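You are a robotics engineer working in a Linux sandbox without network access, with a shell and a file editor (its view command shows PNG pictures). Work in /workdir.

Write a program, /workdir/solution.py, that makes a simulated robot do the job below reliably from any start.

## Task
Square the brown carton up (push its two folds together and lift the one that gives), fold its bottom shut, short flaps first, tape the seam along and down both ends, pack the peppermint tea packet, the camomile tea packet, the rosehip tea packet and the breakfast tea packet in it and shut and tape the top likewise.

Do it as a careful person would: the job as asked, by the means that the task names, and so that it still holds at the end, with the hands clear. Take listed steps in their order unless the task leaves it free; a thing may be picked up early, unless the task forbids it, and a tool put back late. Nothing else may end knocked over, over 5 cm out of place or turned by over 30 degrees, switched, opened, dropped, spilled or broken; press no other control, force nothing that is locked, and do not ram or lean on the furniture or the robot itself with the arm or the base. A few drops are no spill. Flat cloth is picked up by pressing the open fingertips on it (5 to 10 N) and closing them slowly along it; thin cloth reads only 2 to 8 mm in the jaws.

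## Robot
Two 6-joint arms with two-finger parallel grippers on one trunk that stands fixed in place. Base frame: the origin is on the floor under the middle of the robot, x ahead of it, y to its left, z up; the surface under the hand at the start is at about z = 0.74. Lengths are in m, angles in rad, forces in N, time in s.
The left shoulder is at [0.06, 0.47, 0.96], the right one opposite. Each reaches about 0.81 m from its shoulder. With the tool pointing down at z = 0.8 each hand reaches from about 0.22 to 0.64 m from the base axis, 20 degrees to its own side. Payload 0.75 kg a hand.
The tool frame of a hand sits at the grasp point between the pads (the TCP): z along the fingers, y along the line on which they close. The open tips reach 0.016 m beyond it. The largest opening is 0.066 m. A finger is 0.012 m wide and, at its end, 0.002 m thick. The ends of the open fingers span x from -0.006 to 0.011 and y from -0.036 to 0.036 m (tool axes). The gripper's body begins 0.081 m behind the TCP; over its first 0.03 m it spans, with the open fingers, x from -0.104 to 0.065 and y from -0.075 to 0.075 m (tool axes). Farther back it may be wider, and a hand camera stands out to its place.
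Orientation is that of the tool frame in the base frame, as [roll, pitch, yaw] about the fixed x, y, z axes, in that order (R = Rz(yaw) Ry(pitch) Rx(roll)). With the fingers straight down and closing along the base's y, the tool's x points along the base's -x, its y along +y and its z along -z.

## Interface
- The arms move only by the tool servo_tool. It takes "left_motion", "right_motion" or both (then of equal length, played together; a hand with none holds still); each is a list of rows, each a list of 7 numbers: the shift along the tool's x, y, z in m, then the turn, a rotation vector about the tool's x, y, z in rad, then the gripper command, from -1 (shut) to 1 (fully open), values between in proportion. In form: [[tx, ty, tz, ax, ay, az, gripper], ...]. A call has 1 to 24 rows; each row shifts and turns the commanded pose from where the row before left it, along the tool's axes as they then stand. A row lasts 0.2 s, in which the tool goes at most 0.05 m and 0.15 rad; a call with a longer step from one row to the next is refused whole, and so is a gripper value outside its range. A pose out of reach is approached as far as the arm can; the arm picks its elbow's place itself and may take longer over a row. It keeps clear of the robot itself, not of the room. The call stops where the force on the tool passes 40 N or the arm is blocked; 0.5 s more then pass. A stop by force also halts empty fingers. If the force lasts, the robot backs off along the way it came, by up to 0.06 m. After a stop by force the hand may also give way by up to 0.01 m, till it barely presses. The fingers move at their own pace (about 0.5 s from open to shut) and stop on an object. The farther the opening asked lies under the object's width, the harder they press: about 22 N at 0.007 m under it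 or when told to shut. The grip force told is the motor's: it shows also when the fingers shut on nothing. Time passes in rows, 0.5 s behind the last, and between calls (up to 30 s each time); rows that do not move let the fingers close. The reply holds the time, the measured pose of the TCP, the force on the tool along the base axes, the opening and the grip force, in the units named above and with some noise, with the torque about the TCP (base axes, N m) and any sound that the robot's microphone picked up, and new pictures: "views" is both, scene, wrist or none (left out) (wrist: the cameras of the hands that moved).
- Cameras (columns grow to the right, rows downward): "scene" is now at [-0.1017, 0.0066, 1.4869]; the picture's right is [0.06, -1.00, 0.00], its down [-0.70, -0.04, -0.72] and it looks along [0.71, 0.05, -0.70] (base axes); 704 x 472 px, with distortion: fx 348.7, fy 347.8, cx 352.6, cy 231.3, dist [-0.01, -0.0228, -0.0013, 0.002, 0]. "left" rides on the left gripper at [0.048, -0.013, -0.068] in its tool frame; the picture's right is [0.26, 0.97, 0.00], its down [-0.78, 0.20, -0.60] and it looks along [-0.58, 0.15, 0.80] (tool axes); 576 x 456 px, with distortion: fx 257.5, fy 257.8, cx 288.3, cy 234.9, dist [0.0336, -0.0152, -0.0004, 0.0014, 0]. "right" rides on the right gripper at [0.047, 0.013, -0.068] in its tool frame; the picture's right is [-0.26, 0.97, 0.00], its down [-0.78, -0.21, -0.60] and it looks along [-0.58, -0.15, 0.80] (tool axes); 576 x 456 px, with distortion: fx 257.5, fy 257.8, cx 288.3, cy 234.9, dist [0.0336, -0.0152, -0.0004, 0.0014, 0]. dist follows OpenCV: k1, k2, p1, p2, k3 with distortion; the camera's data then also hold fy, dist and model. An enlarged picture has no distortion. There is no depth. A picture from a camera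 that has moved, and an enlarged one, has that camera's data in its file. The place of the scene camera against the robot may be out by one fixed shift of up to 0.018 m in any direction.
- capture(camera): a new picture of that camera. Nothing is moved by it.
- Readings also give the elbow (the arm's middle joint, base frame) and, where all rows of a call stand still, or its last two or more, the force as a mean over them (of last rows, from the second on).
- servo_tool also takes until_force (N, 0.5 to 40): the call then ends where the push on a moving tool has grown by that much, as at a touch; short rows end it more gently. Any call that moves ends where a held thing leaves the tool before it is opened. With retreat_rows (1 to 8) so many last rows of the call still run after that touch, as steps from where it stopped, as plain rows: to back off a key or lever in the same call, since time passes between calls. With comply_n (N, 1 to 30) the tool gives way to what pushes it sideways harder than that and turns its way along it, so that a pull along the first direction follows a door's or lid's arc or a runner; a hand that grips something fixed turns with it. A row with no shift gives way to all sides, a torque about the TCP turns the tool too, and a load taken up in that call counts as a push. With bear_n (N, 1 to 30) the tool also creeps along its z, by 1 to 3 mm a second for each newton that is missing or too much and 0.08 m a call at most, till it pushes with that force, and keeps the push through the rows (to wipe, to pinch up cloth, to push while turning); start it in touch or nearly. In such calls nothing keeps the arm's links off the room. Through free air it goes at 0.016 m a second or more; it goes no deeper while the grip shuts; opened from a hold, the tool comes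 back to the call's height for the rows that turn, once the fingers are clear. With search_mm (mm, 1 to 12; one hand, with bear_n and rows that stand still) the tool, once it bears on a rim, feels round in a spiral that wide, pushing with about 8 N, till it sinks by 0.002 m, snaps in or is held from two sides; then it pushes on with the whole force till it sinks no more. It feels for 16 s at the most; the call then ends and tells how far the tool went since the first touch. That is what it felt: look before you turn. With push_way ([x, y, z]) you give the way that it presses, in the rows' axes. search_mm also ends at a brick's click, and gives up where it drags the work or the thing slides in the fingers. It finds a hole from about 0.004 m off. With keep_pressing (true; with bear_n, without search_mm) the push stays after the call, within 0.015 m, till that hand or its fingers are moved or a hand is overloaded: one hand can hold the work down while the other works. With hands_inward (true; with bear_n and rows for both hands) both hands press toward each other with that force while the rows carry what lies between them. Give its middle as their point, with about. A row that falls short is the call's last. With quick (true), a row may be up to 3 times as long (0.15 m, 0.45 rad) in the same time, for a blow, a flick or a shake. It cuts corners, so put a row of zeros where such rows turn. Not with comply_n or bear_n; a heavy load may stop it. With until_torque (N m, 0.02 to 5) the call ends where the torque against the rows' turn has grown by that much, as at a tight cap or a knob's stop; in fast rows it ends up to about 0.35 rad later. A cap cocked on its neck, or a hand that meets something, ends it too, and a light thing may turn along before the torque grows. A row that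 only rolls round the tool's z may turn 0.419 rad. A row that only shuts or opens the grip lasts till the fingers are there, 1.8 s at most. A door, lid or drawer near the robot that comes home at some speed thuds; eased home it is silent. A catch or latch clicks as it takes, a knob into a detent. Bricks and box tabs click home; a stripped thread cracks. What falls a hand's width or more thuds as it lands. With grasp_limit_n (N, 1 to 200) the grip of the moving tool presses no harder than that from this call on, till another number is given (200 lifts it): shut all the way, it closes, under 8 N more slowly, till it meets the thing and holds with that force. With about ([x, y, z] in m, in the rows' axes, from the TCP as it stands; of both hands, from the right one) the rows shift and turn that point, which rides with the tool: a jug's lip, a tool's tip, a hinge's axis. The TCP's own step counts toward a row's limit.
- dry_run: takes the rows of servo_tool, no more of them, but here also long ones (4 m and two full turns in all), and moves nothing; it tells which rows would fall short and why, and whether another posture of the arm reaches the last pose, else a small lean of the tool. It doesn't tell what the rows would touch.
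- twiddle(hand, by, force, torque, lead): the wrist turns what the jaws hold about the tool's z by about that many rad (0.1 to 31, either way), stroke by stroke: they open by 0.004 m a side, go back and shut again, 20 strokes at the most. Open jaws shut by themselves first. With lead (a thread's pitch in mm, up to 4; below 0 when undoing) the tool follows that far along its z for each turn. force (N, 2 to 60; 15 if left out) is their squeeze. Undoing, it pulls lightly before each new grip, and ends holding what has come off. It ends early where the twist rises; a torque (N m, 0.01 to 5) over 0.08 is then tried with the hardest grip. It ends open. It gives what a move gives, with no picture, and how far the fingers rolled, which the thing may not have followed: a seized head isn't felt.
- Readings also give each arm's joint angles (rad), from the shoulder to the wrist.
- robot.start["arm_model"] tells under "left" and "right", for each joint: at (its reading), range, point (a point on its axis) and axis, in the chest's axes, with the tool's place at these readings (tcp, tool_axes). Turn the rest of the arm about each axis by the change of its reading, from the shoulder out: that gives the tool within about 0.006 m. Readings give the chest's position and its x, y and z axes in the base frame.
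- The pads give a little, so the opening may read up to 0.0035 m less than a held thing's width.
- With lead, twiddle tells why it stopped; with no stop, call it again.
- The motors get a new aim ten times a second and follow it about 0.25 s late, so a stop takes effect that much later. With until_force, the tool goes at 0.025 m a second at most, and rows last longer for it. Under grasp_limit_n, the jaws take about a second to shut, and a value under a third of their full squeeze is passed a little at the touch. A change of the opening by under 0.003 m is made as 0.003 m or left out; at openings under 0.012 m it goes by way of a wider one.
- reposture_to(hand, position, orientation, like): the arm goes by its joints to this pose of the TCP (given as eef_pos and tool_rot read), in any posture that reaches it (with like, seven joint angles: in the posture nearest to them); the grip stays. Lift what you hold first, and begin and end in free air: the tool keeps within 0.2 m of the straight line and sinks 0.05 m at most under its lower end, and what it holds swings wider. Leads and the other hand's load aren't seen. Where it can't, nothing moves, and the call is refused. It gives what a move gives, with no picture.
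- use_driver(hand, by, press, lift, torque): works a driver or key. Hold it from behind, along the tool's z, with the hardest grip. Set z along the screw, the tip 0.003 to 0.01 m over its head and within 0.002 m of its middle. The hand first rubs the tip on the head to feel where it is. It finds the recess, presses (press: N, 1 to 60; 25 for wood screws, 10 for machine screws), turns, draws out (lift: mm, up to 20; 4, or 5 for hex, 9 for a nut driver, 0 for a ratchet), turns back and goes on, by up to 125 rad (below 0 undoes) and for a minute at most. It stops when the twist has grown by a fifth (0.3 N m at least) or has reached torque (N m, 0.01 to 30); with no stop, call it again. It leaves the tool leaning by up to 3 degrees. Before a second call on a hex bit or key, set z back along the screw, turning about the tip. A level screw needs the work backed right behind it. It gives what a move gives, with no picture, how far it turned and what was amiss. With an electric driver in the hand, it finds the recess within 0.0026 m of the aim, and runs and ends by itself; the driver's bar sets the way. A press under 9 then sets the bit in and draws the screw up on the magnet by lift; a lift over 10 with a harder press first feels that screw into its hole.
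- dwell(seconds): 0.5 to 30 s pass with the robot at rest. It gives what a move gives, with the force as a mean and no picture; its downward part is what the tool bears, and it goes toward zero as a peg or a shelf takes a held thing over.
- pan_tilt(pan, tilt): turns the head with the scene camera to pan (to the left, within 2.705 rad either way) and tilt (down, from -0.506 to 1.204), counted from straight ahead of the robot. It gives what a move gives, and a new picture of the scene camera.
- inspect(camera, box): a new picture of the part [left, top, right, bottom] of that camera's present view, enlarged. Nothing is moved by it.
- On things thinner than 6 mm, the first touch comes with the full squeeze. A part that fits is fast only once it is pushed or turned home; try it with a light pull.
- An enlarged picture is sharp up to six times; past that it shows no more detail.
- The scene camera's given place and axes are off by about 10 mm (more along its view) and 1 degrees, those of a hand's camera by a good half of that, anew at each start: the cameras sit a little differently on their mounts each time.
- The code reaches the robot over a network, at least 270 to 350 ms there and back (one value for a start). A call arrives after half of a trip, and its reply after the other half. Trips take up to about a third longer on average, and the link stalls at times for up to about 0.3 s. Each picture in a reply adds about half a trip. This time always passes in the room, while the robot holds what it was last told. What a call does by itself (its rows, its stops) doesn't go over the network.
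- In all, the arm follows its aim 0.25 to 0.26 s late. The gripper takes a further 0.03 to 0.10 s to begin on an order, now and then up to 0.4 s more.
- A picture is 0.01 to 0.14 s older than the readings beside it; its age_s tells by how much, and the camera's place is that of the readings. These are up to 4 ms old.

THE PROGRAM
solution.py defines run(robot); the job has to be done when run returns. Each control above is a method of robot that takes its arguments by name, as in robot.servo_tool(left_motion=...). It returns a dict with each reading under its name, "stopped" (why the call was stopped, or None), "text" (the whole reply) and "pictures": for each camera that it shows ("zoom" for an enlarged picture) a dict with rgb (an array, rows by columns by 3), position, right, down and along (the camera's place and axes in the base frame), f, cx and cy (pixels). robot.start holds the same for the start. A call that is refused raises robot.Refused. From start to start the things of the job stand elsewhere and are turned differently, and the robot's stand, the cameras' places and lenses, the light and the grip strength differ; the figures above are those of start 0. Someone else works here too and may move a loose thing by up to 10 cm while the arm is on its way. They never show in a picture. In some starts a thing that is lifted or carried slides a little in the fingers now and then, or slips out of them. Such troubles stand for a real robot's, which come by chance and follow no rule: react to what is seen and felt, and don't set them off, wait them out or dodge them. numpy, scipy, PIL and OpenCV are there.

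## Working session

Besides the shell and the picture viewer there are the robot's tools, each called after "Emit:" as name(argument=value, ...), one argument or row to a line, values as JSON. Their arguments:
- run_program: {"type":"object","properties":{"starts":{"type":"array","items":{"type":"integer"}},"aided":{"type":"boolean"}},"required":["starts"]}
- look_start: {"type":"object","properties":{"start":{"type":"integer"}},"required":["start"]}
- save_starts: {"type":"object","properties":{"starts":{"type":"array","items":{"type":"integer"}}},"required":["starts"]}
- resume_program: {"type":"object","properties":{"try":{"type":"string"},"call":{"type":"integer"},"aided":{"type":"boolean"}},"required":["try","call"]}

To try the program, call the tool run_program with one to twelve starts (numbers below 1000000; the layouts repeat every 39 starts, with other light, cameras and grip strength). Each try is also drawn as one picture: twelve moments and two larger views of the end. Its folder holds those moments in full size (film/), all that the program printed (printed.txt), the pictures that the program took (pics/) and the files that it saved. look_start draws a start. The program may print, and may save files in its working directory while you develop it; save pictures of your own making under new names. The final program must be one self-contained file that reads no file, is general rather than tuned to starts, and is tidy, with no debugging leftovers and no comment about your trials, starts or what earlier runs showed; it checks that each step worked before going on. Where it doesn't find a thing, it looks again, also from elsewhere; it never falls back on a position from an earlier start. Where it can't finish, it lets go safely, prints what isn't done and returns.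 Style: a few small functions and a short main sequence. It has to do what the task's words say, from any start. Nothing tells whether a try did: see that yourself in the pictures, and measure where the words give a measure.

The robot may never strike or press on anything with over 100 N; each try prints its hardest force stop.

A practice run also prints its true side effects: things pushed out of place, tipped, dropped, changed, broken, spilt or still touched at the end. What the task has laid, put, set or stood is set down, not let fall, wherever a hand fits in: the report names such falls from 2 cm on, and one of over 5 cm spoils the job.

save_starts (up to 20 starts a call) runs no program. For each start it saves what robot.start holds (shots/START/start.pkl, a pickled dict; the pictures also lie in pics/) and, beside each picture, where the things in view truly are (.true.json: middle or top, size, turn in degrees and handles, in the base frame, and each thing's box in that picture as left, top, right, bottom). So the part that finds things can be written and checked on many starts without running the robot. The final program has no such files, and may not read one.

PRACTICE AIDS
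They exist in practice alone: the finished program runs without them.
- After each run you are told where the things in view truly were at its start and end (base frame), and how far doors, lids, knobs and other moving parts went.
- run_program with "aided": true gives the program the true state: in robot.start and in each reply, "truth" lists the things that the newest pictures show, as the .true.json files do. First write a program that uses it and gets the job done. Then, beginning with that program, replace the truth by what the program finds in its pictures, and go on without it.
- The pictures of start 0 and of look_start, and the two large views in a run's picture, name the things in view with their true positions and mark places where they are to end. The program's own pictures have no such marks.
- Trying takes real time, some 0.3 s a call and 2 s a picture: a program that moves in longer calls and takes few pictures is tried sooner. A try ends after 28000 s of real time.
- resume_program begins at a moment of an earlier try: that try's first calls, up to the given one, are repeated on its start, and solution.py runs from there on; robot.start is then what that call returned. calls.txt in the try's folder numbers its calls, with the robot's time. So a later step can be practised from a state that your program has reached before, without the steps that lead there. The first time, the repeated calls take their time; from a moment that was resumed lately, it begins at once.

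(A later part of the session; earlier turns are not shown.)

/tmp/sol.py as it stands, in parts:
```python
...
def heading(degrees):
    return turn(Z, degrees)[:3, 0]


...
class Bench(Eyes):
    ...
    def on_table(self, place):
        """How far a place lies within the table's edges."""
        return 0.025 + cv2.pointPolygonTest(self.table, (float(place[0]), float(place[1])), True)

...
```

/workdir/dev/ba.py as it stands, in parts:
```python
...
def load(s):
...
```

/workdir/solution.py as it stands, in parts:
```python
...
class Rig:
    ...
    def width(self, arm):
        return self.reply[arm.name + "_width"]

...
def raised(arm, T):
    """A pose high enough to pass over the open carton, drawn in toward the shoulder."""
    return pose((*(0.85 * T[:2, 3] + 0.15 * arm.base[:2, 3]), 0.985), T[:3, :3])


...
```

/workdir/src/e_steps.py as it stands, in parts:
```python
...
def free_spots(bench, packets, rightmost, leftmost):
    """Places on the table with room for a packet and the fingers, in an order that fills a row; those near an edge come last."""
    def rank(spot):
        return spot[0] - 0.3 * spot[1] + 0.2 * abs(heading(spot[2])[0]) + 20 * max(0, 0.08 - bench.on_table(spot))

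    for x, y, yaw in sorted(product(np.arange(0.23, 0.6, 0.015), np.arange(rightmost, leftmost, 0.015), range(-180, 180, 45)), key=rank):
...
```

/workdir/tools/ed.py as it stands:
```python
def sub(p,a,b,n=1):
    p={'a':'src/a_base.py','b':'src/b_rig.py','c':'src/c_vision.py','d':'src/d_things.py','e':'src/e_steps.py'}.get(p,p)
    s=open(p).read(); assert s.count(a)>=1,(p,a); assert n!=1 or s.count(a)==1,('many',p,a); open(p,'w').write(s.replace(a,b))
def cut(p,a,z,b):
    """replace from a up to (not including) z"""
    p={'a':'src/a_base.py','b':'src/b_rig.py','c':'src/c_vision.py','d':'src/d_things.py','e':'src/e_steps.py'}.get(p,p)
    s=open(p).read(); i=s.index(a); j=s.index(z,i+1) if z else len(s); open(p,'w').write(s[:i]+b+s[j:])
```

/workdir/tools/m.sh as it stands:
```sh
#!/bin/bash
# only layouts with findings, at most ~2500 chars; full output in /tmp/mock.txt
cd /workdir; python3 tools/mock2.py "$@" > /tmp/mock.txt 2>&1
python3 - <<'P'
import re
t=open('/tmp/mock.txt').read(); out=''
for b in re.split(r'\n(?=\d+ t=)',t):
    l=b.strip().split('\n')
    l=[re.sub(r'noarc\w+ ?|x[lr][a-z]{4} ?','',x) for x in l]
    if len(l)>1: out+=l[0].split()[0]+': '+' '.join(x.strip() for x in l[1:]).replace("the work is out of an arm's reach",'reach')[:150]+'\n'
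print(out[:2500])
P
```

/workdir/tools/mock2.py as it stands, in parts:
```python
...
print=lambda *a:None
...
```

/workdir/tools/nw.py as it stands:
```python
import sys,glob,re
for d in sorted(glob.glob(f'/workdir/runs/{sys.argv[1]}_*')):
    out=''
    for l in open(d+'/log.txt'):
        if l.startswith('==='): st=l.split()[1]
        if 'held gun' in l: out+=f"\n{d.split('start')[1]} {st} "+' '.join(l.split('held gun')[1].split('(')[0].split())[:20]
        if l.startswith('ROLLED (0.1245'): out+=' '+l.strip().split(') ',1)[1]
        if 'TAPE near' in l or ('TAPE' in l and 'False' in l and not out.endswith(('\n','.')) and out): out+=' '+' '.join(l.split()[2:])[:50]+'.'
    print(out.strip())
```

```bash
cd /workdir && python3 - <<'E'
exec(open('tools/ed.py').read())
sub('e','''    def rank(spot):
        return spot[0] - 0.3 * spot[1] + 0.2 * abs(heading(spot[2])[0]) + 20 * max(0, 0.08 - bench.on_table(spot))
''','''    margin = max(0.044, bench.table[..., 1].max() / 6)

    def rank(spot):
        return spot[0] - 0.3 * spot[1] + 0.2 * abs(heading(spot[2])[0]) + 40 * max(0, margin - bench.on_table(spot))
''')
E
python3 - <<'E'
import pickle,numpy as np
L=pickle.load(open('/workdir/dev/layouts.pkl','rb'))
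print({n:round(float(L[n]['table'][...,1].max()),2) for n in L})
E
tools/m.sh; JIT=1 CHECK=0 tools/m.sh; JIT=2 CHECK=0 tools/m.sh
```

```text
{0: 0.46, 1: 0.36, 2: 0.36, 3: 0.46, 4: 0.4, 5: 0.5, 6: 0.5, 7: 0.41, 8: 0.31, 9: 0.35, 10: 0.46, 11: 0.46, 12: 0.54, 13: 0.31, 14: 0.46, 15: 0.35, 16: 0.46, 17: 0.35, 18: 0.35, 19: 0.5, 20: 0.51, 21: 0.46, 22: 0.41, 23: 0.41, 24: 0.41, 25: 0.36, 26: 0.41, 27: 0.36, 28: 0.46, 29: 0.4, 30: 0.5, 31: 0.51, 32: 0.35, 33: 0.31, 34: 0.6, 35: 0.36, 36: 0.25, 37: 0.35, 38: 0.36}
```

```bash
cd /workdir && grep -n -B12 -A8 "PRINT seal" runs/072_start30/log.txt | cut -c1-200; python3 tools/nw.py 072 | cut -c1-200
```

```text
70-=== 8 seal (0.908,) call 131 t=310.9
71-[132] see carton  377,-118,-37 (0, 0, 0, 0)  box 425,-57,864,143.0,t90 bw93 lb36
72-[133] see carton  377,-118,-37 (0, 0, 0, 0)  box 425,-57,864,143.0,t90 bw93 lb36
73-[134] TAPE seam True 15 36 31 36 46 102 161 146 45 35 27 32
74-[134] TAPE near False 3 1 1
75-[135] see carton  377,-118,-37 (0, 0, 0, 0)  box 425,-57,864,143.0,t90 bw93 lb36
76-[138] L1190/1168 r:366,-155,904 e=3,-4,2 w=66 F=3,-1,4 l:321,-79,907 e=-4,-1,-1 w=0 F=-1,-2,6 | box 426,-59,864,143.0,t90 bw93 lb96 lw87 rb97 rw87
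77-[139] L1190/1170 r:346,-139,898 e=-6,3,-0 w=66 F=1,3,6 | box 425,-58,864,143.0,t90 bw93 lb80 lw87 rb100 rw87
78-[140] L1190/1171 l:238,-14,1041 e=-2,-1,-2 w=0 F=1,-6,1 | box 425,-58,864,143.0,t90 bw92 lb80 lw88 rb100 rw88
79-[142] L1192 l:301,-87,930 e=-8,-3,1 w=0 F=-4,4,5 | box 422,-63,864,141.0,t90 bw88 fb78 ft-2 lb88 lw92 rb101 rw92
80-[144] L1193 l:341,-41,941 e=16,4,26 w=0 F=-0,7,24 | box 419,-67,864,141.0,t90 bb2 bt4 bw88 fb53 ft-5 lb85 lw92 rb102 rw92
81-TROUBLE at [1558, 1428, 1193, 1496, 342, 26]
82:PRINT seal: the left hand is not where it was sent
83-[145] L1408 r:349,-145,896 e=-3,-2,-2 w=66 F=0,-0,4 | box 420,-66,864,141.0,t90 bb2 bt3 bw88 fb90 ft-4 lb90 lw92 rb102 rw92
84-[146] L1409 r:350,-142,1028 e=-2,1,-0 w=66 F=-1,-1,-3 | box 420,-66,864,141.0,t90 bt3 bw88 fb90 ft-4 lb90 lw92 rb90 rw92
85-[147] L1408 l:333,-43,917 e=7,2,2 w=0 F=3,-1,5 | box 419,-66,864,141.0,t90 bt4 bw88 fb89 ft-4 lb90 lw92 rb90 rw92
86-[148] L1409 l:337,49,985 e=-1,-2,-3 w=0 F=4,-5,-2 | box 420,-62,864,142.0,t90 bw88 fb48 lb85 lw92 rb89 rw92
87-[152] see carton  377,-126,-38 (88, 45, 88, 0)  box 420,-62,864,142.0,t90 bw88 lb85 lw92
88-[153] see carton  377,-126,-38 (88, 45, 88, 0)  box 420,-62,864,142.0,t90 bw88 lb85 lw92
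89-[154] TAPE seam False 42 59 19 13 118 298 297 326 6 0 0 20
90-[155] see carton  378,-126,-38 (88, 45, 88, 0)  box 420,-62,864,142.0,t90 bw88 lb85 lw92
1 8 -4,0,6 [ 0. -7.5 0.  (-128,5,-15 t62 w22.1)R near True 66 60 54.
1 17 -0,0,11 [-0. -8.2 -0 (-123,11,-16 t63 w21.8) (-122,10,-11 t63 w21.8) (-122,9,-10 t63 w22.1)R near True 56 45 41.
near False 5 2 1.
12 8 -8,-0,8 [ -0. -10.1  (-127,11,-18 t62 w21.8)R near True 75 71 68.
12 17 -7,0,10 [ 0. -10.6 - (-122,15,-16 t63 w21.8) (-121,12,-14 t62 w22.1)R near True 65 58 50.
14 8 -7,0,8 [ 0. -9.8 0.  (-129,7,-17 t61 w22.1)R near True 55 49 45.
14 17 -2,0,7 [ 0. -6.6 -0. (-122,5,-13 t63 w21.8)R near True 51 45 39.
15 8 -7,-0,5 [-0. -7.1 0. (-128,14,-20 t61 w22.2) (-130,15,-21 t60 w22.7) (-127,13,-18 t60 w23.2) near True 75 64 56.
15 17 -6,0,5 [ 0. -6.3 0.  (-122,11,-16 t62 w22.0) (-120,11,-14 t62 w22.5)R near True 48 41 34.
20 8 -7,-0,8 [-0. -6.6 -0 (-129,12,-17 t62 w22.2)R near True 54 44 38. near False 0 3 18.
20 17 -4,0,6 [-0. -4.9 -0. (-122,14,-12 t63 w21.9)R near True 46 37 33.
near False 7 1 2.
25 8 -4,0,5 [ 0. -1. -0.] (-129,2,-20 t61 w22.4) (-129,-1,-15 t60 w22.7) (-128,1,-14 t60 w23.0) near True 76 65 55.
25 17 -2,0,5 [-0. -1.1 -0. (-122,4,-16 t62 w22.1) (-121,4,-14 t62 w22.4) (-120,3,-14 t61 w22.8)R near True 45 40 35.
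near False 1 1 2.
26 8 -3,0,4 [-0. -1.2 0.  (-130,-1,-21 t61 w22.2) (-129,-2,-21 t60 w23.0) (-130,-10,-20 t60 w23.0) near True 68 61 56.
26 17 -2,0,3 [-0. -0.7 0.  (-122,-1,-18 t62 w22.0) (-121,-3,-16 t62 w22.5) (-123,-4,-18 t60 w23.0) near False 0 1 61. near False 2 2 63.
26 17 -4,0,-2 [-0. 1.5 0.  (-123,0,-19 t62 w22.0) (-122,-2,-18 t61 w22.5) (-122,1,-18 t61 w23.0)R near True 77 74 69.
27 8 -7,0,9 [ 0. -8.7 0.  (-128,6,-19 t62 w22.1)R near True 47 40 35. near False 2 6 21.
27 17 -7,0,9 [-0. -8.4 -0. (-122,12,-17 t63 w21.8)R near True 45 40 33.
near False 3 1 1.
30 8 -4,0,4 [-0. -0.6 -0. (-121,-0,-22 t61 w22.5) (-122,-1,-22 t59 w23.1) (-123,-5,-24 t58 w23.7)R near True 62 60 57. near False 6 1 5.
30 17 -2,0,4 [ 0. -0.6 0.  (-128,-7,-19 t62 w22.2) (-129,-8,-20 t61 w22.5) (-129,-10,-19 t60 w23.1) near True 53 47 41.
33 8 -6,0,8 [-0. -8.7 -0. (-128,12,-21 t62 w22.0)R near True 44 36 33. near False 1 7 24.
33 17 -3,-0,-1 [-0. 1. 0.] (-121,-3,-18 t63 w22.0) (-122,-2,-17 t63 w22.0) (-123,-3,-16 t62 w22.0)R near True 41 36 34.
35 8 -3,0,3 [0. 0.3 0. ] (-128,-1,-21 t61 w22.3)R near True 48 41 39.
35 17 -1,0,-0 [-0. 1.5 -0. (-122,1,-20 t62 w22.1)R near True 40 31 35.
near False 2 1 1.
38 8 3,-0,0 [-0. 0.4 -0.  (-129,2,-20 t61 w22.1)R near True 46 42 38.
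```

```bash
cd /workdir && cat src/*.py > solution.py && python3 -c "import ast;ast.parse(open('solution.py').read())" && cp -r src backup/src_073
```

```text
(no output)
```

Emit:
run_program(
  starts=[100,101,102,103,104,105,106,107,108,109,110,111],
  aided=false,
)

```text
start 100: the program ran to its end; ended at 1065 s after 436 calls; force stops 0; side effects: none; picture: runs/073_start100/film.png
truly, at the start (base frame, m): brown carton middle [0.261, -0.098, 0.742], turned -90.0 degrees; peppermint tea packet middle [0.249, 0.084, 0.759], turned 2.0 degrees; brown carton inside top [0.219, -0.098, 0.818], turned -90.0 degrees; camomile tea packet middle [0.251, 0.255, 0.759], turned 141.0 degrees; rosehip tea packet middle [0.437, 0.133, 0.759], turned 136.0 degrees; breakfast tea packet middle [0.417, 0.271, 0.759], turned 152.0 degrees; brown carton left top flap middle [0.343, -0.062, 0.748], turned to 0.0 degrees (shut 90.0, open 0.0); brown carton front top flap middle [0.347, -0.097, 0.742], turned to 0.0 degrees (shut 90.0, open 0.0); brown carton left wall middle [0.261, -0.062, 0.748], turned to 2.0 degrees (shut 90.0, open 0.0); brown carton back top flap middle [0.348, -0.247, 0.751], turned to 0.0 degrees (shut 90.0, open 0.0); brown carton back wall middle [0.261, -0.247, 0.751], turned to 178.0 degrees (shut 90.0, open 0.0); leaflet middle [0.655, -0.117, 0.873], turned -88.0 degrees
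truly, at the end (base frame, m): brown carton middle [0.413, -0.051, 0.79], turned -33.0 degrees; peppermint tea packet middle [0.433, -0.178, 0.766], turned 54.0 degrees; camomile tea packet middle [0.293, -0.088, 0.766], turned 61.0 degrees; rosehip tea packet middle [0.339, -0.114, 0.766], turned -120.0 degrees; breakfast tea packet middle [0.382, -0.146, 0.765], turned 56.0 degrees; red tape gun middle [0.334, -0.577, 0.769], turned 14.0 degrees
truly, parts that move: brown carton left top flap turns from 90 (shut) to 0 (open) degrees: 0 at the start, 0 to 92.1 on the way, 89.7 at the end; brown carton front top flap turns from 90 (shut) to 0 (open) degrees: 0 at the start, -1.9 to 90.4 on the way, 89.6 at the end; brown carton left wall turns from 90 (shut) to 0 (open) degrees: 2 at the start, 2 to 135 on the way, 87.5 at the end; brown carton back top flap turns from 90 (shut) to 0 (open) degrees: 0 at the start, -0.6 to 90.3 on the way, 90 at the end; brown carton back wall turns from 90 (shut) to 0 (open) degrees: 178 at the start, 45 to 178 on the way, 92.5 at the end; brown carton left bottom flap turns from 90 (shut) to 0 (open) degrees: 0 at the start, 0 to 97.2 on the way, 89.7 at the end; brown carton back bottom flap turns from 90 (shut) to 0 (open) degrees: 0 at the start, -1.5 to 90.3 on the way, 90 at the end; brown carton front bottom flap turns from 90 (shut) to 0 (open) degrees: 0 at the start, -1.5 to 90.5 on the way, 90 at the end
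The carton is packed and taped.

start 101: the program ran to its end; ended at 1148 s after 472 calls; force stops 0; side effects: none; picture: runs/073_start101/film.png
truly, at the start (base frame, m): brown carton middle [0.38, -0.156, 0.742], turned -88.0 degrees; peppermint tea packet middle [0.597, -0.042, 0.759], turned -92.0 degrees; brown carton inside top [0.338, -0.158, 0.818], turned -88.0 degrees; camomile tea packet middle [0.344, 0.179, 0.759], turned -56.0 degrees; rosehip tea packet middle [0.45, 0.041, 0.759], turned 117.0 degrees; breakfast tea packet middle [0.572, 0.087, 0.759], turned 170.0 degrees; brown carton left bottom flap middle [0.297, -0.124, 0.748], turned to 0.0 degrees (shut 90.0, open 0.0); brown carton left wall middle [0.379, -0.121, 0.748], turned to 2.0 degrees (shut 90.0, open 0.0); brown carton front bottom flap middle [0.294, -0.159, 0.742], turned to 0.0 degrees (shut 90.0, open 0.0); brown carton left top flap middle [0.462, -0.119, 0.748], turned to 0.0 degrees (shut 90.0, open 0.0); brown carton back bottom flap middle [0.298, -0.309, 0.751], turned to 0.0 degrees (shut 90.0, open 0.0); brown carton front top flap middle [0.466, -0.154, 0.742], turned to 0.0 degrees (shut 90.0, open 0.0); brown carton back wall middle [0.385, -0.306, 0.751], turned to 178.0 degrees (shut 90.0, open 0.0); brown carton back top flap middle [0.471, -0.304, 0.751], turned to 0.0 degrees (shut 90.0, open 0.0)
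truly, at the end (base frame, m): brown carton middle [0.428, -0.059, 0.79], turned -35.0 degrees; peppermint tea packet middle [0.441, -0.192, 0.766], turned 54.0 degrees; camomile tea packet middle [0.309, -0.086, 0.766], turned 58.0 degrees; rosehip tea packet middle [0.352, -0.118, 0.766], turned -124.0 degrees; breakfast tea packet middle [0.393, -0.152, 0.765], turned 55.0 degrees; red tape gun middle [0.543, -0.526, 0.769], turned 24.0 degrees
truly, parts that move: brown carton left bottom flap turns from 90 (shut) to 0 (open) degrees: 0 at the start, 0 to 97.6 on the way, 89.7 at the end; brown carton left wall turns from 90 (shut) to 0 (open) degrees: 2 at the start, 2 to 135 on the way, 87.5 at the end; brown carton front bottom flap turns from 90 (shut) to 0 (open) degrees: 0 at the start, -1.5 to 90.5 on the way, 90 at the end; brown carton left top flap turns from 90 (shut) to 0 (open) degrees: 0 at the start, 0 to 93.7 on the way, 89.6 at the end; brown carton back bottom flap turns from 90 (shut) to 0 (open) degrees: 0 at the start, -1.5 to 90.3 on the way, 90 at the end; brown carton front top flap turns from 90 (shut) to 0 (open) degrees: 0 at the start, -1.9 to 90.4 on the way, 87.3 at the end; brown carton back wall turns from 90 (shut) to 0 (open) degrees: 178 at the start, 45 to 178 on the way, 92.5 at the end; brown carton back top flap turns from 90 (shut) to 0 (open) degrees: 0 at the start, 0 to 90.3 on the way, 88 at the end
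begin strip: a move was stopped: stopped in row 5 (right hand): the held thing left the tool; the commanded pose is now the measured one
The carton is packed and taped.

start 102: the program ran to its end; ended at 1128 s after 457 calls; force stops 0; side effects: none; picture: runs/073_start102/film.png
truly, at the start (base frame, m): brown carton middle [0.375, -0.105, 0.742], turned -81.0 degrees; peppermint tea packet middle [0.321, 0.065, 0.759], turned 10.0 degrees; brown carton inside top [0.334, -0.111, 0.818], turned -81.0 degrees; camomile tea packet middle [0.247, 0.194, 0.759], turned -108.0 degrees; rosehip tea packet middle [0.345, 0.249, 0.759], turned 168.0 degrees; breakfast tea packet middle [0.481, 0.099, 0.759], turned 175.0 degrees; brown carton left wall middle [0.37, -0.07, 0.748], turned to 2.0 degrees (shut 90.0, open 0.0); brown carton left bottom flap middle [0.289, -0.082, 0.748], turned to 0.0 degrees (shut 90.0, open 0.0); brown carton front bottom flap middle [0.29, -0.118, 0.742], turned to 0.0 degrees (shut 90.0, open 0.0); brown carton left top flap middle [0.452, -0.057, 0.748], turned to 0.0 degrees (shut 90.0, open 0.0); brown carton front top flap middle [0.461, -0.092, 0.742], turned to 0.0 degrees (shut 90.0, open 0.0); brown carton back wall middle [0.398, -0.253, 0.751], turned to 178.0 degrees (shut 90.0, open 0.0); brown carton back bottom flap middle [0.313, -0.266, 0.751], turned to 0.0 degrees (shut 90.0, open 0.0); brown carton back top flap middle [0.483, -0.24, 0.751], turned to 0.0 degrees (shut 90.0, open 0.0); leaflet middle [0.68, -0.131, 0.873], turned -79.0 degrees
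truly, at the end (base frame, m): brown carton middle [0.415, -0.047, 0.79], turned -32.0 degrees; peppermint tea packet middle [0.438, -0.177, 0.766], turned -123.0 degrees; camomile tea packet middle [0.29, -0.095, 0.766], turned 61.0 degrees; rosehip tea packet middle [0.341, -0.113, 0.766], turned 59.0 degrees; breakfast tea packet middle [0.385, -0.142, 0.765], turned -123.0 degrees; red tape gun middle [0.485, -0.564, 0.769], turned 26.0 degrees
truly, parts that move: brown carton left wall turns from 90 (shut) to 0 (open) degrees: 2 at the start, 2 to 135 on the way, 87.5 at the end; brown carton left bottom flap turns from 90 (shut) to 0 (open) degrees: 0 at the start, 0 to 98.2 on the way, 89.7 at the end; brown carton front bottom flap turns from 90 (shut) to 0 (open) degrees: 0 at the start, -1.5 to 90.5 on the way, 90 at the end; brown carton left top flap turns from 90 (shut) to 0 (open) degrees: 0 at the start, 0 to 94.1 on the way, 89.9 at the end; brown carton front top flap turns from 90 (shut) to 0 (open) degrees: 0 at the start, -1.4 to 90.4 on the way, 90.2 at the end; brown carton back wall turns from 90 (shut) to 0 (open) degrees: 178 at the start, 45 to 178 on the way, 92.5 at the end; brown carton back bottom flap turns from 90 (shut) to 0 (open) degrees: 0 at the start, -1.5 to 90.3 on the way, 90 at the end; brown carton back top flap turns from 90 (shut) to 0 (open) degrees: 0 at the start, 0 to 90.3 on the way, 90.1 at the end
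pack: the camomile tea has been moved
pack: the left hand is not where it was sent
The carton is packed and taped.

start 103: the program ran to its end; ended at 1047 s after 425 calls; force stops 0; side effects: none; picture: runs/073_start103/film.png
truly, at the start (base frame, m): peppermint tea packet middle [0.377, 0.203, 0.759], turned -103.0 degrees; brown carton inside top [0.461, -0.165, 0.818], turned -121.0 degrees; camomile tea packet middle [0.273, 0.065, 0.759], turned 63.0 degrees; rosehip tea packet middle [0.548, 0.022, 0.759], turned -132.0 degrees; breakfast tea packet middle [0.546, 0.187, 0.759], turned -12.0 degrees; brown carton back bottom flap middle [0.347, -0.271, 0.751], turned to 0.0 degrees (shut 90.0, open 0.0); brown carton back wall middle [0.421, -0.315, 0.751], turned to 178.0 degrees (shut 90.0, open 0.0); brown carton front bottom flap middle [0.423, -0.142, 0.742], turned to 0.0 degrees (shut 90.0, open 0.0); brown carton left bottom flap middle [0.444, -0.114, 0.748], turned to 0.0 degrees (shut 90.0, open 0.0); brown carton left wall middle [0.515, -0.156, 0.748], turned to 2.0 degrees (shut 90.0, open 0.0); brown carton back top flap middle [0.496, -0.359, 0.751], turned to 0.0 degrees (shut 90.0, open 0.0); brown carton front top flap middle [0.572, -0.23, 0.742], turned to 0.0 degrees (shut 90.0, open 0.0); brown carton left top flap middle [0.586, -0.198, 0.748], turned to 0.0 degrees (shut 90.0, open 0.0); red tape gun middle [0.483, -0.544, 0.769], turned 9.0 degrees; leaflet middle [0.777, -0.129, 0.873], turned -89.0 degrees
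truly, at the end (base frame, m): brown carton middle [0.416, -0.054, 0.79], turned -33.0 degrees; peppermint tea packet middle [0.434, -0.184, 0.766], turned 54.0 degrees; camomile tea packet middle [0.296, -0.088, 0.766], turned -120.0 degrees; rosehip tea packet middle [0.341, -0.115, 0.766], turned -121.0 degrees; breakfast tea packet middle [0.389, -0.145, 0.765], turned 56.0 degrees; red tape gun middle [0.493, -0.539, 0.769], turned 9.0 degrees
truly, parts that move: brown carton back bottom flap turns from 90 (shut) to 0 (open) degrees: 0 at the start, -1.5 to 90.3 on the way, 90 at the end; brown carton back wall turns from 90 (shut) to 0 (open) degrees: 178 at the start, 45 to 178 on the way, 92.5 at the end; brown carton front bottom flap turns from 90 (shut) to 0 (open) degrees: 0 at the start, -1.5 to 90.6 on the way, 90 at the end; brown carton left bottom flap turns from 90 (shut) to 0 (open) degrees: 0 at the start, 0 to 102.2 on the way, 89.7 at the end; brown carton left wall turns from 90 (shut) to 0 (open) degrees: 2 at the start, 2 to 135 on the way, 87.5 at the end; brown carton back top flap turns from 90 (shut) to 0 (open) degrees: 0 at the start, -0.6 to 90.3 on the way, 90 at the end; brown carton front top flap turns from 90 (shut) to 0 (open) degrees: 0 at the start, -0.2 to 90.3 on the way, 89.6 at the end; brown carton left top flap turns from 90 (shut) to 0 (open) degrees: 0 at the start, 0 to 91.4 on the way, 89.7 at the end
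The carton is packed and taped.

start 104: the program ran to its end; ended at 1068 s after 435 calls; force stops 0; side effects: none; picture: runs/073_start104/film.png
truly, at the start (base frame, m): brown carton middle [0.483, -0.094, 0.742], turned -108.0 degrees; peppermint tea packet middle [0.485, 0.069, 0.759], turned 3.0 degrees; brown carton inside top [0.443, -0.082, 0.818], turned -108.0 degrees; camomile tea packet middle [0.406, 0.237, 0.759], turned 84.0 degrees; rosehip tea packet middle [0.691, 0.243, 0.759], turned -32.0 degrees; breakfast tea packet middle [0.583, 0.193, 0.759], turned -86.0 degrees; brown carton front bottom flap middle [0.4, -0.068, 0.742], turned to 0.0 degrees (shut 90.0, open 0.0); brown carton left bottom flap middle [0.415, -0.036, 0.748], turned to 0.0 degrees (shut 90.0, open 0.0); brown carton back bottom flap middle [0.355, -0.211, 0.751], turned to 0.0 degrees (shut 90.0, open 0.0); brown carton left wall middle [0.493, -0.061, 0.748], turned to 2.0 degrees (shut 90.0, open 0.0); brown carton back wall middle [0.437, -0.237, 0.751], turned to 178.0 degrees (shut 90.0, open 0.0); brown carton left top flap middle [0.572, -0.086, 0.748], turned to 0.0 degrees (shut 90.0, open 0.0); brown carton front top flap middle [0.565, -0.121, 0.742], turned to 0.0 degrees (shut 90.0, open 0.0); brown carton back top flap middle [0.519, -0.263, 0.751], turned to 0.0 degrees (shut 90.0, open 0.0)
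truly, at the end (base frame, m): brown carton middle [0.475, -0.055, 0.79], turned -37.0 degrees; peppermint tea packet middle [0.486, -0.186, 0.766], turned 52.0 degrees; camomile tea packet middle [0.353, -0.083, 0.766], turned 58.0 degrees; rosehip tea packet middle [0.397, -0.113, 0.766], turned 56.0 degrees; breakfast tea packet middle [0.434, -0.154, 0.765], turned 51.0 degrees; red tape gun middle [0.534, -0.452, 0.769], turned 14.0 degrees
truly, parts that move: brown carton front bottom flap turns from 90 (shut) to 0 (open) degrees: 0 at the start, -1.6 to 90.4 on the way, 90 at the end; brown carton left bottom flap turns from 90 (shut) to 0 (open) degrees: 0 at the start, 0 to 97.1 on the way, 89.7 at the end; brown carton back bottom flap turns from 90 (shut) to 0 (open) degrees: 0 at the start, -1.5 to 90.3 on the way, 90 at the end; brown carton left wall turns from 90 (shut) to 0 (open) degrees: 2 at the start, 2 to 135 on the way, 87.5 at the end; brown carton back wall turns from 90 (shut) to 0 (open) degrees: 178 at the start, 45 to 178 on the way, 92.5 at the end; brown carton left top flap turns from 90 (shut) to 0 (open) degrees: 0 at the start, 0 to 95.4 on the way, 89.7 at the end; brown carton front top flap turns from 90 (shut) to 0 (open) degrees: 0 at the start, -0.6 to 90.4 on the way, 89.7 at the end; brown carton back top flap turns from 90 (shut) to 0 (open) degrees: 0 at the start, 0 to 90.3 on the way, 90 at the end
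lay ready: the rosehip tea has been moved
The carton is packed and taped.

start 105: the program ran to its end; ended at 1091 s after 443 calls; force stops 0; side effects: none; picture: runs/073_start105/film.png
truly, at the start (base frame, m): brown carton middle [0.478, -0.17, 0.742], turned -94.0 degrees; peppermint tea packet middle [0.409, 0.013, 0.759], turned -56.0 degrees; brown carton inside top [0.436, -0.168, 0.818], turned -94.0 degrees; camomile tea packet middle [0.387, 0.124, 0.759], turned -110.0 degrees; rosehip tea packet middle [0.516, 0.024, 0.759], turned -147.0 degrees; breakfast tea packet middle [0.526, 0.17, 0.759], turned 150.0 degrees; brown carton front bottom flap middle [0.392, -0.165, 0.742], turned to 0.0 degrees (shut 90.0, open 0.0); brown carton left bottom flap middle [0.398, -0.13, 0.748], turned to 0.0 degrees (shut 90.0, open 0.0); brown carton back bottom flap middle [0.383, -0.315, 0.751], turned to 0.0 degrees (shut 90.0, open 0.0); brown carton left wall middle [0.48, -0.135, 0.748], turned to 2.0 degrees (shut 90.0, open 0.0); brown carton back wall middle [0.469, -0.32, 0.751], turned to 178.0 degrees (shut 90.0, open 0.0); brown carton left top flap middle [0.563, -0.14, 0.748], turned to 0.0 degrees (shut 90.0, open 0.0); brown carton front top flap middle [0.564, -0.176, 0.742], turned to 0.0 degrees (shut 90.0, open 0.0); brown carton back top flap middle [0.555, -0.325, 0.751], turned to 0.0 degrees (shut 90.0, open 0.0); red tape gun middle [0.444, -0.528, 0.769], turned 12.0 degrees; leaflet middle [0.738, -0.086, 0.873], turned -103.0 degrees
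truly, at the end (base frame, m): brown carton middle [0.422, -0.049, 0.79], turned -32.0 degrees; peppermint tea packet middle [0.444, -0.176, 0.766], turned 55.0 degrees; camomile tea packet middle [0.303, -0.084, 0.766], turned 61.0 degrees; rosehip tea packet middle [0.35, -0.111, 0.765], turned 60.0 degrees; breakfast tea packet middle [0.39, -0.148, 0.765], turned 58.0 degrees; red tape gun middle [0.445, -0.524, 0.769], turned 11.0 degrees
truly, parts that move: brown carton front bottom flap turns from 90 (shut) to 0 (open) degrees: 0 at the start, -1.5 to 90.5 on the way, 90 at the end; brown carton left bottom flap turns from 90 (shut) to 0 (open) degrees: 0 at the start, 0 to 98.3 on the way, 89.7 at the end; brown carton back bottom flap turns from 90 (shut) to 0 (open) degrees: 0 at the start, -1.5 to 90.3 on the way, 90 at the end; brown carton left wall turns from 90 (shut) to 0 (open) degrees: 2 at the start, 2 to 135 on the way, 87.5 at the end; brown carton back wall turns from 90 (shut) to 0 (open) degrees: 178 at the start, 45 to 178 on the way, 92.5 at the end; brown carton left top flap turns from 90 (shut) to 0 (open) degrees: 0 at the start, 0 to 91.7 on the way, 89.9 at the end; brown carton front top flap turns from 90 (shut) to 0 (open) degrees: 0 at the start, -0.6 to 90.3 on the way, 90.2 at the end; brown carton back top flap turns from 90 (shut) to 0 (open) degrees: 0 at the start, 0 to 90.3 on the way, 90.1 at the end
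The carton is packed and taped.

start 106: the program ran to its end; ended at 1030 s after 415 calls; force stops 0; side effects: none; picture: runs/073_start106/film.png
truly, at the start (base frame, m): brown carton middle [0.438, -0.094, 0.742], turned -89.0 degrees; peppermint tea packet middle [0.347, 0.184, 0.759], turned -4.0 degrees; brown carton inside top [0.396, -0.094, 0.818], turned -89.0 degrees; camomile tea packet middle [0.47, 0.312, 0.759], turned -43.0 degrees; rosehip tea packet middle [0.492, 0.157, 0.759], turned 72.0 degrees; breakfast tea packet middle [0.655, 0.24, 0.759], turned -165.0 degrees; brown carton left bottom flap middle [0.355, -0.06, 0.748], turned to 0.0 degrees (shut 90.0, open 0.0); brown carton front bottom flap middle [0.352, -0.095, 0.742], turned to 0.0 degrees (shut 90.0, open 0.0); brown carton left wall middle [0.438, -0.058, 0.748], turned to 2.0 degrees (shut 90.0, open 0.0); brown carton back bottom flap middle [0.355, -0.245, 0.751], turned to 0.0 degrees (shut 90.0, open 0.0); brown carton back wall middle [0.442, -0.243, 0.751], turned to 178.0 degrees (shut 90.0, open 0.0); brown carton left top flap middle [0.52, -0.057, 0.748], turned to 0.0 degrees (shut 90.0, open 0.0); brown carton front top flap middle [0.525, -0.092, 0.742], turned to 0.0 degrees (shut 90.0, open 0.0); brown carton back top flap middle [0.528, -0.242, 0.751], turned to 0.0 degrees (shut 90.0, open 0.0)
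truly, at the end (base frame, m): brown carton middle [0.422, -0.058, 0.79], turned -34.0 degrees; peppermint tea packet middle [0.44, -0.188, 0.766], turned 53.0 degrees; camomile tea packet middle [0.301, -0.092, 0.766], turned -121.0 degrees; rosehip tea packet middle [0.345, -0.123, 0.766], turned -122.0 degrees; breakfast tea packet middle [0.389, -0.152, 0.765], turned 56.0 degrees
truly, parts that move: brown carton left bottom flap turns from 90 (shut) to 0 (open) degrees: 0 at the start, 0 to 99.3 on the way, 89.7 at the end; brown carton front bottom flap turns from 90 (shut) to 0 (open) degrees: 0 at the start, -1.5 to 90.5 on the way, 90 at the end; brown carton left wall turns from 90 (shut) to 0 (open) degrees: 2 at the start, 2 to 135 on the way, 87.5 at the end; brown carton back bottom flap turns from 90 (shut) to 0 (open) degrees: 0 at the start, -1.5 to 90.3 on the way, 90 at the end; brown carton back wall turns from 90 (shut) to 0 (open) degrees: 178 at the start, 45 to 178 on the way, 92.5 at the end; brown carton left top flap turns from 90 (shut) to 0 (open) degrees: 0 at the start, 0 to 90 on the way, 89.7 at the end; brown carton front top flap turns from 90 (shut) to 0 (open) degrees: 0 at the start, -1 to 90.3 on the way, 89.6 at the end; brown carton back top flap turns from 90 (shut) to 0 (open) degrees: 0 at the start, -0.4 to 90.3 on the way, 90 at the end
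The carton is packed and taped.

start 107: the program ran to its end; ended at 1048 s after 410 calls; force stops 0; side effects: none; picture: runs/073_start107/film.png
truly, at the start (base frame, m): brown carton middle [0.483, -0.099, 0.742], turned -87.0 degrees; peppermint tea packet middle [0.265, -0.005, 0.759], turned -49.0 degrees; brown carton inside top [0.441, -0.101, 0.818], turned -87.0 degrees; camomile tea packet middle [0.333, 0.31, 0.759], turned -130.0 degrees; rosehip tea packet middle [0.34, 0.099, 0.759], turned 0.0 degrees; breakfast tea packet middle [0.455, 0.26, 0.759], turned 11.0 degrees; brown carton left bottom flap middle [0.399, -0.067, 0.748], turned to 0.0 degrees (shut 90.0, open 0.0); brown carton front bottom flap middle [0.397, -0.103, 0.742], turned to 0.0 degrees (shut 90.0, open 0.0); brown carton left wall middle [0.481, -0.063, 0.748], turned to 2.0 degrees (shut 90.0, open 0.0); brown carton back bottom flap middle [0.404, -0.252, 0.751], turned to 0.0 degrees (shut 90.0, open 0.0); brown carton back wall middle [0.49, -0.248, 0.751], turned to 178.0 degrees (shut 90.0, open 0.0); brown carton left top flap middle [0.564, -0.059, 0.748], turned to 0.0 degrees (shut 90.0, open 0.0); brown carton front top flap middle [0.569, -0.094, 0.742], turned to 0.0 degrees (shut 90.0, open 0.0)
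truly, at the end (base frame, m): brown carton middle [0.419, -0.051, 0.79], turned -33.0 degrees; peppermint tea packet middle [0.438, -0.182, 0.766], turned 55.0 degrees; camomile tea packet middle [0.302, -0.085, 0.766], turned -118.0 degrees; rosehip tea packet middle [0.343, -0.119, 0.766], turned 62.0 degrees; breakfast tea packet middle [0.391, -0.142, 0.765], turned 60.0 degrees; red tape gun middle [0.556, -0.489, 0.769], turned 18.0 degrees
truly, parts that move: brown carton left bottom flap turns from 90 (shut) to 0 (open) degrees: 0 at the start, 0 to 100.6 on the way, 89.7 at the end; brown carton front bottom flap turns from 90 (shut) to 0 (open) degrees: 0 at the start, -1.5 to 90.6 on the way, 90 at the end; brown carton left wall turns from 90 (shut) to 0 (open) degrees: 2 at the start, 2 to 135 on the way, 87.6 at the end; brown carton back bottom flap turns from 90 (shut) to 0 (open) degrees: 0 at the start, -1.5 to 90.3 on the way, 90 at the end; brown carton back wall turns from 90 (shut) to 0 (open) degrees: 178 at the start, 45 to 178 on the way, 92.4 at the end; brown carton left top flap turns from 90 (shut) to 0 (open) degrees: 0 at the start, 0 to 90.5 on the way, 89.7 at the end; brown carton front top flap turns from 90 (shut) to 0 (open) degrees: 0 at the start, -0.6 to 90.3 on the way, 89.8 at the end; brown carton right bottom flap turns from 90 (shut) to 0 (open) degrees: -0 at the start, -0 to 95.4 on the way, 89.7 at the end
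The carton is packed and taped.

start 108: the program ran to its end; ended at 377 s after 158 calls; force stops 0; side effects: none; picture: runs/073_start108/film.png
truly, at the start (base frame, m): brown carton middle [0.368, -0.075, 0.742], turned -94.0 degrees; peppermint tea packet middle [0.492, 0.256, 0.759], turned -27.0 degrees; brown carton inside top [0.326, -0.073, 0.818], turned -94.0 degrees; camomile tea packet middle [0.34, 0.291, 0.759], turned -148.0 degrees; rosehip tea packet middle [0.381, 0.11, 0.759], turned 86.0 degrees; breakfast tea packet middle [0.607, 0.231, 0.759], turned 142.0 degrees; brown carton left wall middle [0.37, -0.04, 0.748], turned to 2.0 degrees (shut 90.0, open 0.0); brown carton left bottom flap middle [0.288, -0.035, 0.748], turned to 0.0 degrees (shut 90.0, open 0.0); brown carton front bottom flap middle [0.282, -0.07, 0.742], turned to 0.0 degrees (shut 90.0, open 0.0); brown carton left top flap middle [0.452, -0.046, 0.748], turned to 0.0 degrees (shut 90.0, open 0.0); brown carton front top flap middle [0.454, -0.081, 0.742], turned to 0.0 degrees (shut 90.0, open 0.0); brown carton back wall middle [0.358, -0.225, 0.751], turned to 178.0 degrees (shut 90.0, open 0.0); brown carton back bottom flap middle [0.272, -0.219, 0.751], turned to 0.0 degrees (shut 90.0, open 0.0); brown carton back top flap middle [0.444, -0.23, 0.751], turned to 0.0 degrees (shut 90.0, open 0.0); leaflet middle [0.694, -0.085, 0.873], turned -84.0 degrees; red tape gun middle [0.409, -0.465, 0.769], turned 9.0 degrees
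truly, at the end (base frame, m): brown carton middle [0.418, -0.042, 0.864], turned 125.0 degrees; peppermint tea packet middle [0.492, 0.256, 0.759], turned -27.0 degrees; brown carton inside top [0.355, -0.086, 0.906], turned 125.0 degrees; camomile tea packet middle [0.302, 0.273, 0.759], turned 91.0 degrees; rosehip tea packet middle [0.407, 0.371, 0.759], turned 90.0 degrees; breakfast tea packet middle [0.607, 0.231, 0.759], turned 142.0 degrees; red tape gun middle [0.409, -0.465, 0.769], turned 9.0 degrees; brown carton back bottom flap middle [0.295, -0.136, 0.95], turned to -1.5 degrees (shut 90.0, open 0.0); brown carton left bottom flap middle [0.398, -0.15, 0.914], turned to 81.4 degrees (shut 90.0, open 0.0); brown carton left wall middle [0.421, -0.18, 0.864], turned to 92.2 degrees (shut 90.0, open 0.0)
truly, parts that move: brown carton left wall turns from 90 (shut) to 0 (open) degrees: 2 at the start, 2 to 135 on the way, 92.2 at the end; brown carton left bottom flap turns from 90 (shut) to 0 (open) degrees: 0 at the start, 0 to 94.4 on the way, 81.4 at the end; brown carton front bottom flap turns from 90 (shut) to 0 (open) degrees: 0 at the start, -1.5 to 70.5 on the way, 32.7 at the end; brown carton left top flap turns from 90 (shut) to 0 (open) degrees: 0 at the start, 0 to 0 on the way, 0 at the end; brown carton front top flap turns from 90 (shut) to 0 (open) degrees: 0 at the start, -5.4 to 5.2 on the way, 1.5 at the end; brown carton back wall turns from 90 (shut) to 0 (open) degrees: 178 at the start, 45 to 178 on the way, 87.8 at the end; brown carton back bottom flap turns from 90 (shut) to 0 (open) degrees: 0 at the start, -1.5 to 0.6 on the way, -1.5 at the end; brown carton back top flap turns from 90 (shut) to 0 (open) degrees: 0 at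 the start, -0.7 to 4.7 on the way, -0.3 at the end
seal: the left hand is not where it was sent
seal: the work is out of an arm's reach
seal: the work is out of an arm's reach
seal: the work is out of an arm's reach
Not done: shut and tape the bottom; pack the tea; shut and tape the top; put the tape gun back (the work is out of an arm's reach).

start 109: the program ran to its end; ended at 1132 s after 459 calls; force stops 0; side effects: none; picture: runs/073_start109/film.png
truly, at the start (base frame, m): brown carton middle [0.371, -0.038, 0.742], turned -93.0 degrees; peppermint tea packet middle [0.328, 0.157, 0.759], turned 53.0 degrees; brown carton inside top [0.329, -0.036, 0.818], turned -93.0 degrees; camomile tea packet middle [0.316, 0.34, 0.759], turned 39.0 degrees; rosehip tea packet middle [0.438, 0.254, 0.759], turned -147.0 degrees; breakfast tea packet middle [0.572, 0.324, 0.759], turned 132.0 degrees; brown carton left bottom flap middle [0.291, 0.001, 0.748], turned to 0.0 degrees (shut 90.0, open 0.0); brown carton front bottom flap middle [0.285, -0.033, 0.742], turned to 0.0 degrees (shut 90.0, open 0.0); brown carton left wall middle [0.373, -0.003, 0.748], turned to 2.0 degrees (shut 90.0, open 0.0); brown carton back bottom flap middle [0.277, -0.183, 0.751], turned to 0.0 degrees (shut 90.0, open 0.0); brown carton back wall middle [0.363, -0.188, 0.751], turned to 178.0 degrees (shut 90.0, open 0.0); brown carton left top flap middle [0.455, -0.008, 0.748], turned to 0.0 degrees (shut 90.0, open 0.0); brown carton front top flap middle [0.457, -0.043, 0.742], turned to 0.0 degrees (shut 90.0, open 0.0); brown carton back top flap middle [0.449, -0.193, 0.751], turned to 0.0 degrees (shut 90.0, open 0.0)
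truly, at the end (base frame, m): brown carton middle [0.418, -0.054, 0.79], turned -34.0 degrees; peppermint tea packet middle [0.434, -0.187, 0.766], turned 54.0 degrees; camomile tea packet middle [0.301, -0.083, 0.766], turned 60.0 degrees; rosehip tea packet middle [0.344, -0.117, 0.765], turned 59.0 degrees; breakfast tea packet middle [0.397, -0.121, 0.767], turned -121.0 degrees
truly, parts that move: brown carton left bottom flap turns from 90 (shut) to 0 (open) degrees: 0 at the start, 0 to 98.8 on the way, 89.7 at the end; brown carton front bottom flap turns from 90 (shut) to 0 (open) degrees: 0 at the start, -1.5 to 90.5 on the way, 90 at the end; brown carton left wall turns from 90 (shut) to 0 (open) degrees: 2 at the start, 2 to 135 on the way, 87.5 at the end; brown carton back bottom flap turns from 90 (shut) to 0 (open) degrees: 0 at the start, -1.5 to 90.3 on the way, 90 at the end; brown carton back wall turns from 90 (shut) to 0 (open) degrees: 178 at the start, 45 to 178 on the way, 92.5 at the end; brown carton left top flap turns from 90 (shut) to 0 (open) degrees: 0 at the start, 0 to 94.7 on the way, 89.9 at the end; brown carton front top flap turns from 90 (shut) to 0 (open) degrees: 0 at the start, -0.3 to 90.4 on the way, 90.2 at the end; brown carton back top flap turns from 90 (shut) to 0 (open) degrees: 0 at the start, -1.5 to 90.3 on the way, 90.1 at the end
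seal: a move was stopped: stopped in row 15 (right hand): the held thing left the tool; the commanded pose is now the measured one
pack: a move was stopped: stopped in row 5 (left hand): the held thing left the tool; the commanded pose is now the measured one
The carton is packed and taped.

start 110: the program ran to its end; ended at 1145 s after 465 calls; force stops 0; side effects: none; picture: runs/073_start110/film.png
truly, at the start (base frame, m): brown carton middle [0.401, -0.256, 0.742], turned -57.0 degrees; peppermint tea packet middle [0.418, 0.265, 0.759], turned -159.0 degrees; brown carton inside top [0.366, -0.278, 0.818], turned -57.0 degrees; camomile tea packet middle [0.366, 0.036, 0.759], turned 27.0 degrees; rosehip tea packet middle [0.496, -0.003, 0.759], turned 45.0 degrees; breakfast tea packet middle [0.613, -0.09, 0.759], turned 30.0 degrees; brown carton left bottom flap middle [0.313, -0.271, 0.748], turned to 0.0 degrees (shut 90.0, open 0.0); brown carton left wall middle [0.382, -0.226, 0.748], turned to 2.0 degrees (shut 90.0, open 0.0); brown carton left top flap middle [0.451, -0.181, 0.748], turned to 0.0 degrees (shut 90.0, open 0.0); brown carton front bottom flap middle [0.328, -0.302, 0.742], turned to 0.0 degrees (shut 90.0, open 0.0); brown carton front top flap middle [0.474, -0.209, 0.742], turned to 0.0 degrees (shut 90.0, open 0.0); brown carton back wall middle [0.482, -0.382, 0.751], turned to 178.0 degrees (shut 90.0, open 0.0); brown carton back bottom flap middle [0.41, -0.428, 0.751], turned to 0.0 degrees (shut 90.0, open 0.0); brown carton back top flap middle [0.555, -0.335, 0.751], turned to 0.0 degrees (shut 90.0, open 0.0)
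truly, at the end (base frame, m): brown carton middle [0.413, -0.046, 0.79], turned -32.0 degrees; peppermint tea packet middle [0.435, -0.169, 0.766], turned -126.0 degrees; camomile tea packet middle [0.291, -0.085, 0.766], turned 60.0 degrees; rosehip tea packet middle [0.336, -0.115, 0.766], turned -120.0 degrees; breakfast tea packet middle [0.381, -0.142, 0.765], turned 60.0 degrees; red tape gun middle [0.541, -0.55, 0.769], turned 24.0 degrees
truly, parts that move: brown carton left bottom flap turns from 90 (shut) to 0 (open) degrees: 0 at the start, 0 to 100 on the way, 89.7 at the end; brown carton left wall turns from 90 (shut) to 0 (open) degrees: 2 at the start, 2 to 135 on the way, 87.6 at the end; brown carton left top flap turns from 90 (shut) to 0 (open) degrees: 0 at the start, 0 to 90 on the way, 89.7 at the end; brown carton front bottom flap turns from 90 (shut) to 0 (open) degrees: 0 at the start, -1.5 to 90.6 on the way, 90 at the end; brown carton front top flap turns from 90 (shut) to 0 (open) degrees: 0 at the start, -0.9 to 90.3 on the way, 89.8 at the end; brown carton back wall turns from 90 (shut) to 0 (open) degrees: 178 at the start, 45 to 178 on the way, 92.4 at the end; brown carton back bottom flap turns from 90 (shut) to 0 (open) degrees: 0 at the start, -1.5 to 90.3 on the way, 90 at the end; brown carton back top flap turns from 90 (shut) to 0 (open) degrees: 0 at the start, 0 to 90.3 on the way, 90 at the end
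lay ready: the breakfast tea has been moved
The carton is packed and taped.

start 111: the program ran to its end; ended at 1184 s after 491 calls; force stops 0; side effects: none; picture: runs/073_start111/film.png
truly, at the start (base frame, m): brown carton middle [0.352, -0.218, 0.742], turned -73.0 degrees; peppermint tea packet middle [0.433, 0.179, 0.759], turned -76.0 degrees; brown carton inside top [0.311, -0.23, 0.818], turned -73.0 degrees; camomile tea packet middle [0.31, 0.077, 0.759], turned -24.0 degrees; rosehip tea packet middle [0.348, -0.031, 0.759], turned 129.0 degrees; breakfast tea packet middle [0.504, -0.045, 0.759], turned -147.0 degrees; brown carton back wall middle [0.395, -0.361, 0.751], turned to 178.0 degrees (shut 90.0, open 0.0); brown carton back bottom flap middle [0.312, -0.386, 0.751], turned to 0.0 degrees (shut 90.0, open 0.0); brown carton back top flap middle [0.477, -0.337, 0.751], turned to 0.0 degrees (shut 90.0, open 0.0); brown carton front bottom flap middle [0.269, -0.242, 0.742], turned to 0.0 degrees (shut 90.0, open 0.0); brown carton left wall middle [0.342, -0.184, 0.748], turned to 2.0 degrees (shut 90.0, open 0.0); brown carton front top flap middle [0.435, -0.193, 0.742], turned to 0.0 degrees (shut 90.0, open 0.0); brown carton left bottom flap middle [0.263, -0.208, 0.748], turned to 0.0 degrees (shut 90.0, open 0.0); red tape gun middle [0.414, -0.553, 0.769], turned 9.0 degrees; brown carton left top flap middle [0.421, -0.16, 0.748], turned to 0.0 degrees (shut 90.0, open 0.0); leaflet middle [0.704, -0.148, 0.873], turned -89.0 degrees
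truly, at the end (base frame, m): brown carton middle [0.418, -0.053, 0.79], turned -35.0 degrees; peppermint tea packet middle [0.433, -0.185, 0.766], turned 55.0 degrees; camomile tea packet middle [0.29, -0.095, 0.766], turned -122.0 degrees; rosehip tea packet middle [0.344, -0.11, 0.766], turned -123.0 degrees; breakfast tea packet middle [0.381, -0.151, 0.765], turned -126.0 degrees; red tape gun middle [0.421, -0.542, 0.769], turned 10.0 degrees
truly, parts that move: brown carton back wall turns from 90 (shut) to 0 (open) degrees: 178 at the start, 45 to 178 on the way, 92.5 at the end; brown carton back bottom flap turns from 90 (shut) to 0 (open) degrees: 0 at the start, -1.5 to 90.3 on the way, 90 at the end; brown carton back top flap turns from 90 (shut) to 0 (open) degrees: 0 at the start, 0 to 90.3 on the way, 90 at the end; brown carton front bottom flap turns from 90 (shut) to 0 (open) degrees: 0 at the start, -1.5 to 90.6 on the way, 90 at the end; brown carton left wall turns from 90 (shut) to 0 (open) degrees: 2 at the start, 2 to 135 on the way, 87.5 at the end; brown carton front top flap turns from 90 (shut) to 0 (open) degrees: 0 at the start, -0.7 to 90.4 on the way, 89.9 at the end; brown carton left bottom flap turns from 90 (shut) to 0 (open) degrees: 0 at the start, 0 to 99.8 on the way, 89.7 at the end; brown carton left top flap turns from 90 (shut) to 0 (open) degrees: 0 at the start, 0 to 91.5 on the way, 89.7 at the end
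lay ready: a move was stopped: stopped in row 10 (left hand): the held thing left the tool; the commanded pose is now the measured one
pack: the camomile tea has been moved
The carton is packed and taped.
```

```bash
cd /workdir && ls runs/073_start101 runs/073_start101/film && ls runs/073_start101/pics | tail -8 && tail -12 runs/073_start101/calls.txt | cut -c1-160; grep -n "" runs/073_start108/calls.txt | sed -n 128,160p | cut -c1-140
```

```text
runs/073_start101:
calls.txt
film
film.png
pics
printed.txt
solution.py

runs/073_start101/film:
00_0s.png
01_40s.png
02_81s.png
03_126s.png
04_185s.png
05_268s.png
06_378s.png
07_530s.png
08_697s.png
09_860s.png
10_1013s.png
11_1148s.png
518_zoom.json
518_zoom.png
519_zoom.json
519_zoom.png
521_right.json
521_right.png
523_zoom.json
523_zoom.png
461 1124.3 s servo_tool
462 1125.5 s servo_tool
463 1126.9 s servo_tool
464 1128.8 s servo_tool
465 1134.4 s servo_tool
466 1136.0 s servo_tool
467 1136.3 s inspect
468 1137.4 s inspect
469 1142.3 s servo_tool
470 1142.6 s capture
471 1147.8 s servo_tool
472 1148.2 s inspect
128:128 315.3 s servo_tool
129:129 320.9 s servo_tool
130:130 322.4 s servo_tool
131:131 322.7 s inspect
132:132 323.9 s inspect
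133:133 325.0 s inspect
134:134 325.5 s inspect
135:135 332.0 s servo_tool
136:136 333.1 s servo_tool
137:137 333.4 s inspect
138:138 338.4 s servo_tool
139:139 340.1 s servo_tool
140:140 342.9 s servo_tool
141:141 348.6 s servo_tool
142:142 353.9 s servo_tool
143:143 354.9 s servo_tool
144:144 357.2 s servo_tool
145:145 358.4 s servo_tool
146:146 360.4 s servo_tool
147:147 364.7 s servo_tool
148:148 365.7 s reposture_to
149:149 366.8 s reposture_to
150:150 367.1 s inspect
151:151 369.1 s reposture_to
152:152 370.1 s reposture_to
153:153 370.4 s inspect
154:154 372.3 s reposture_to
155:155 373.3 s reposture_to
156:156 373.7 s inspect
157:157 375.5 s reposture_to
158:158 376.6 s reposture_to
```

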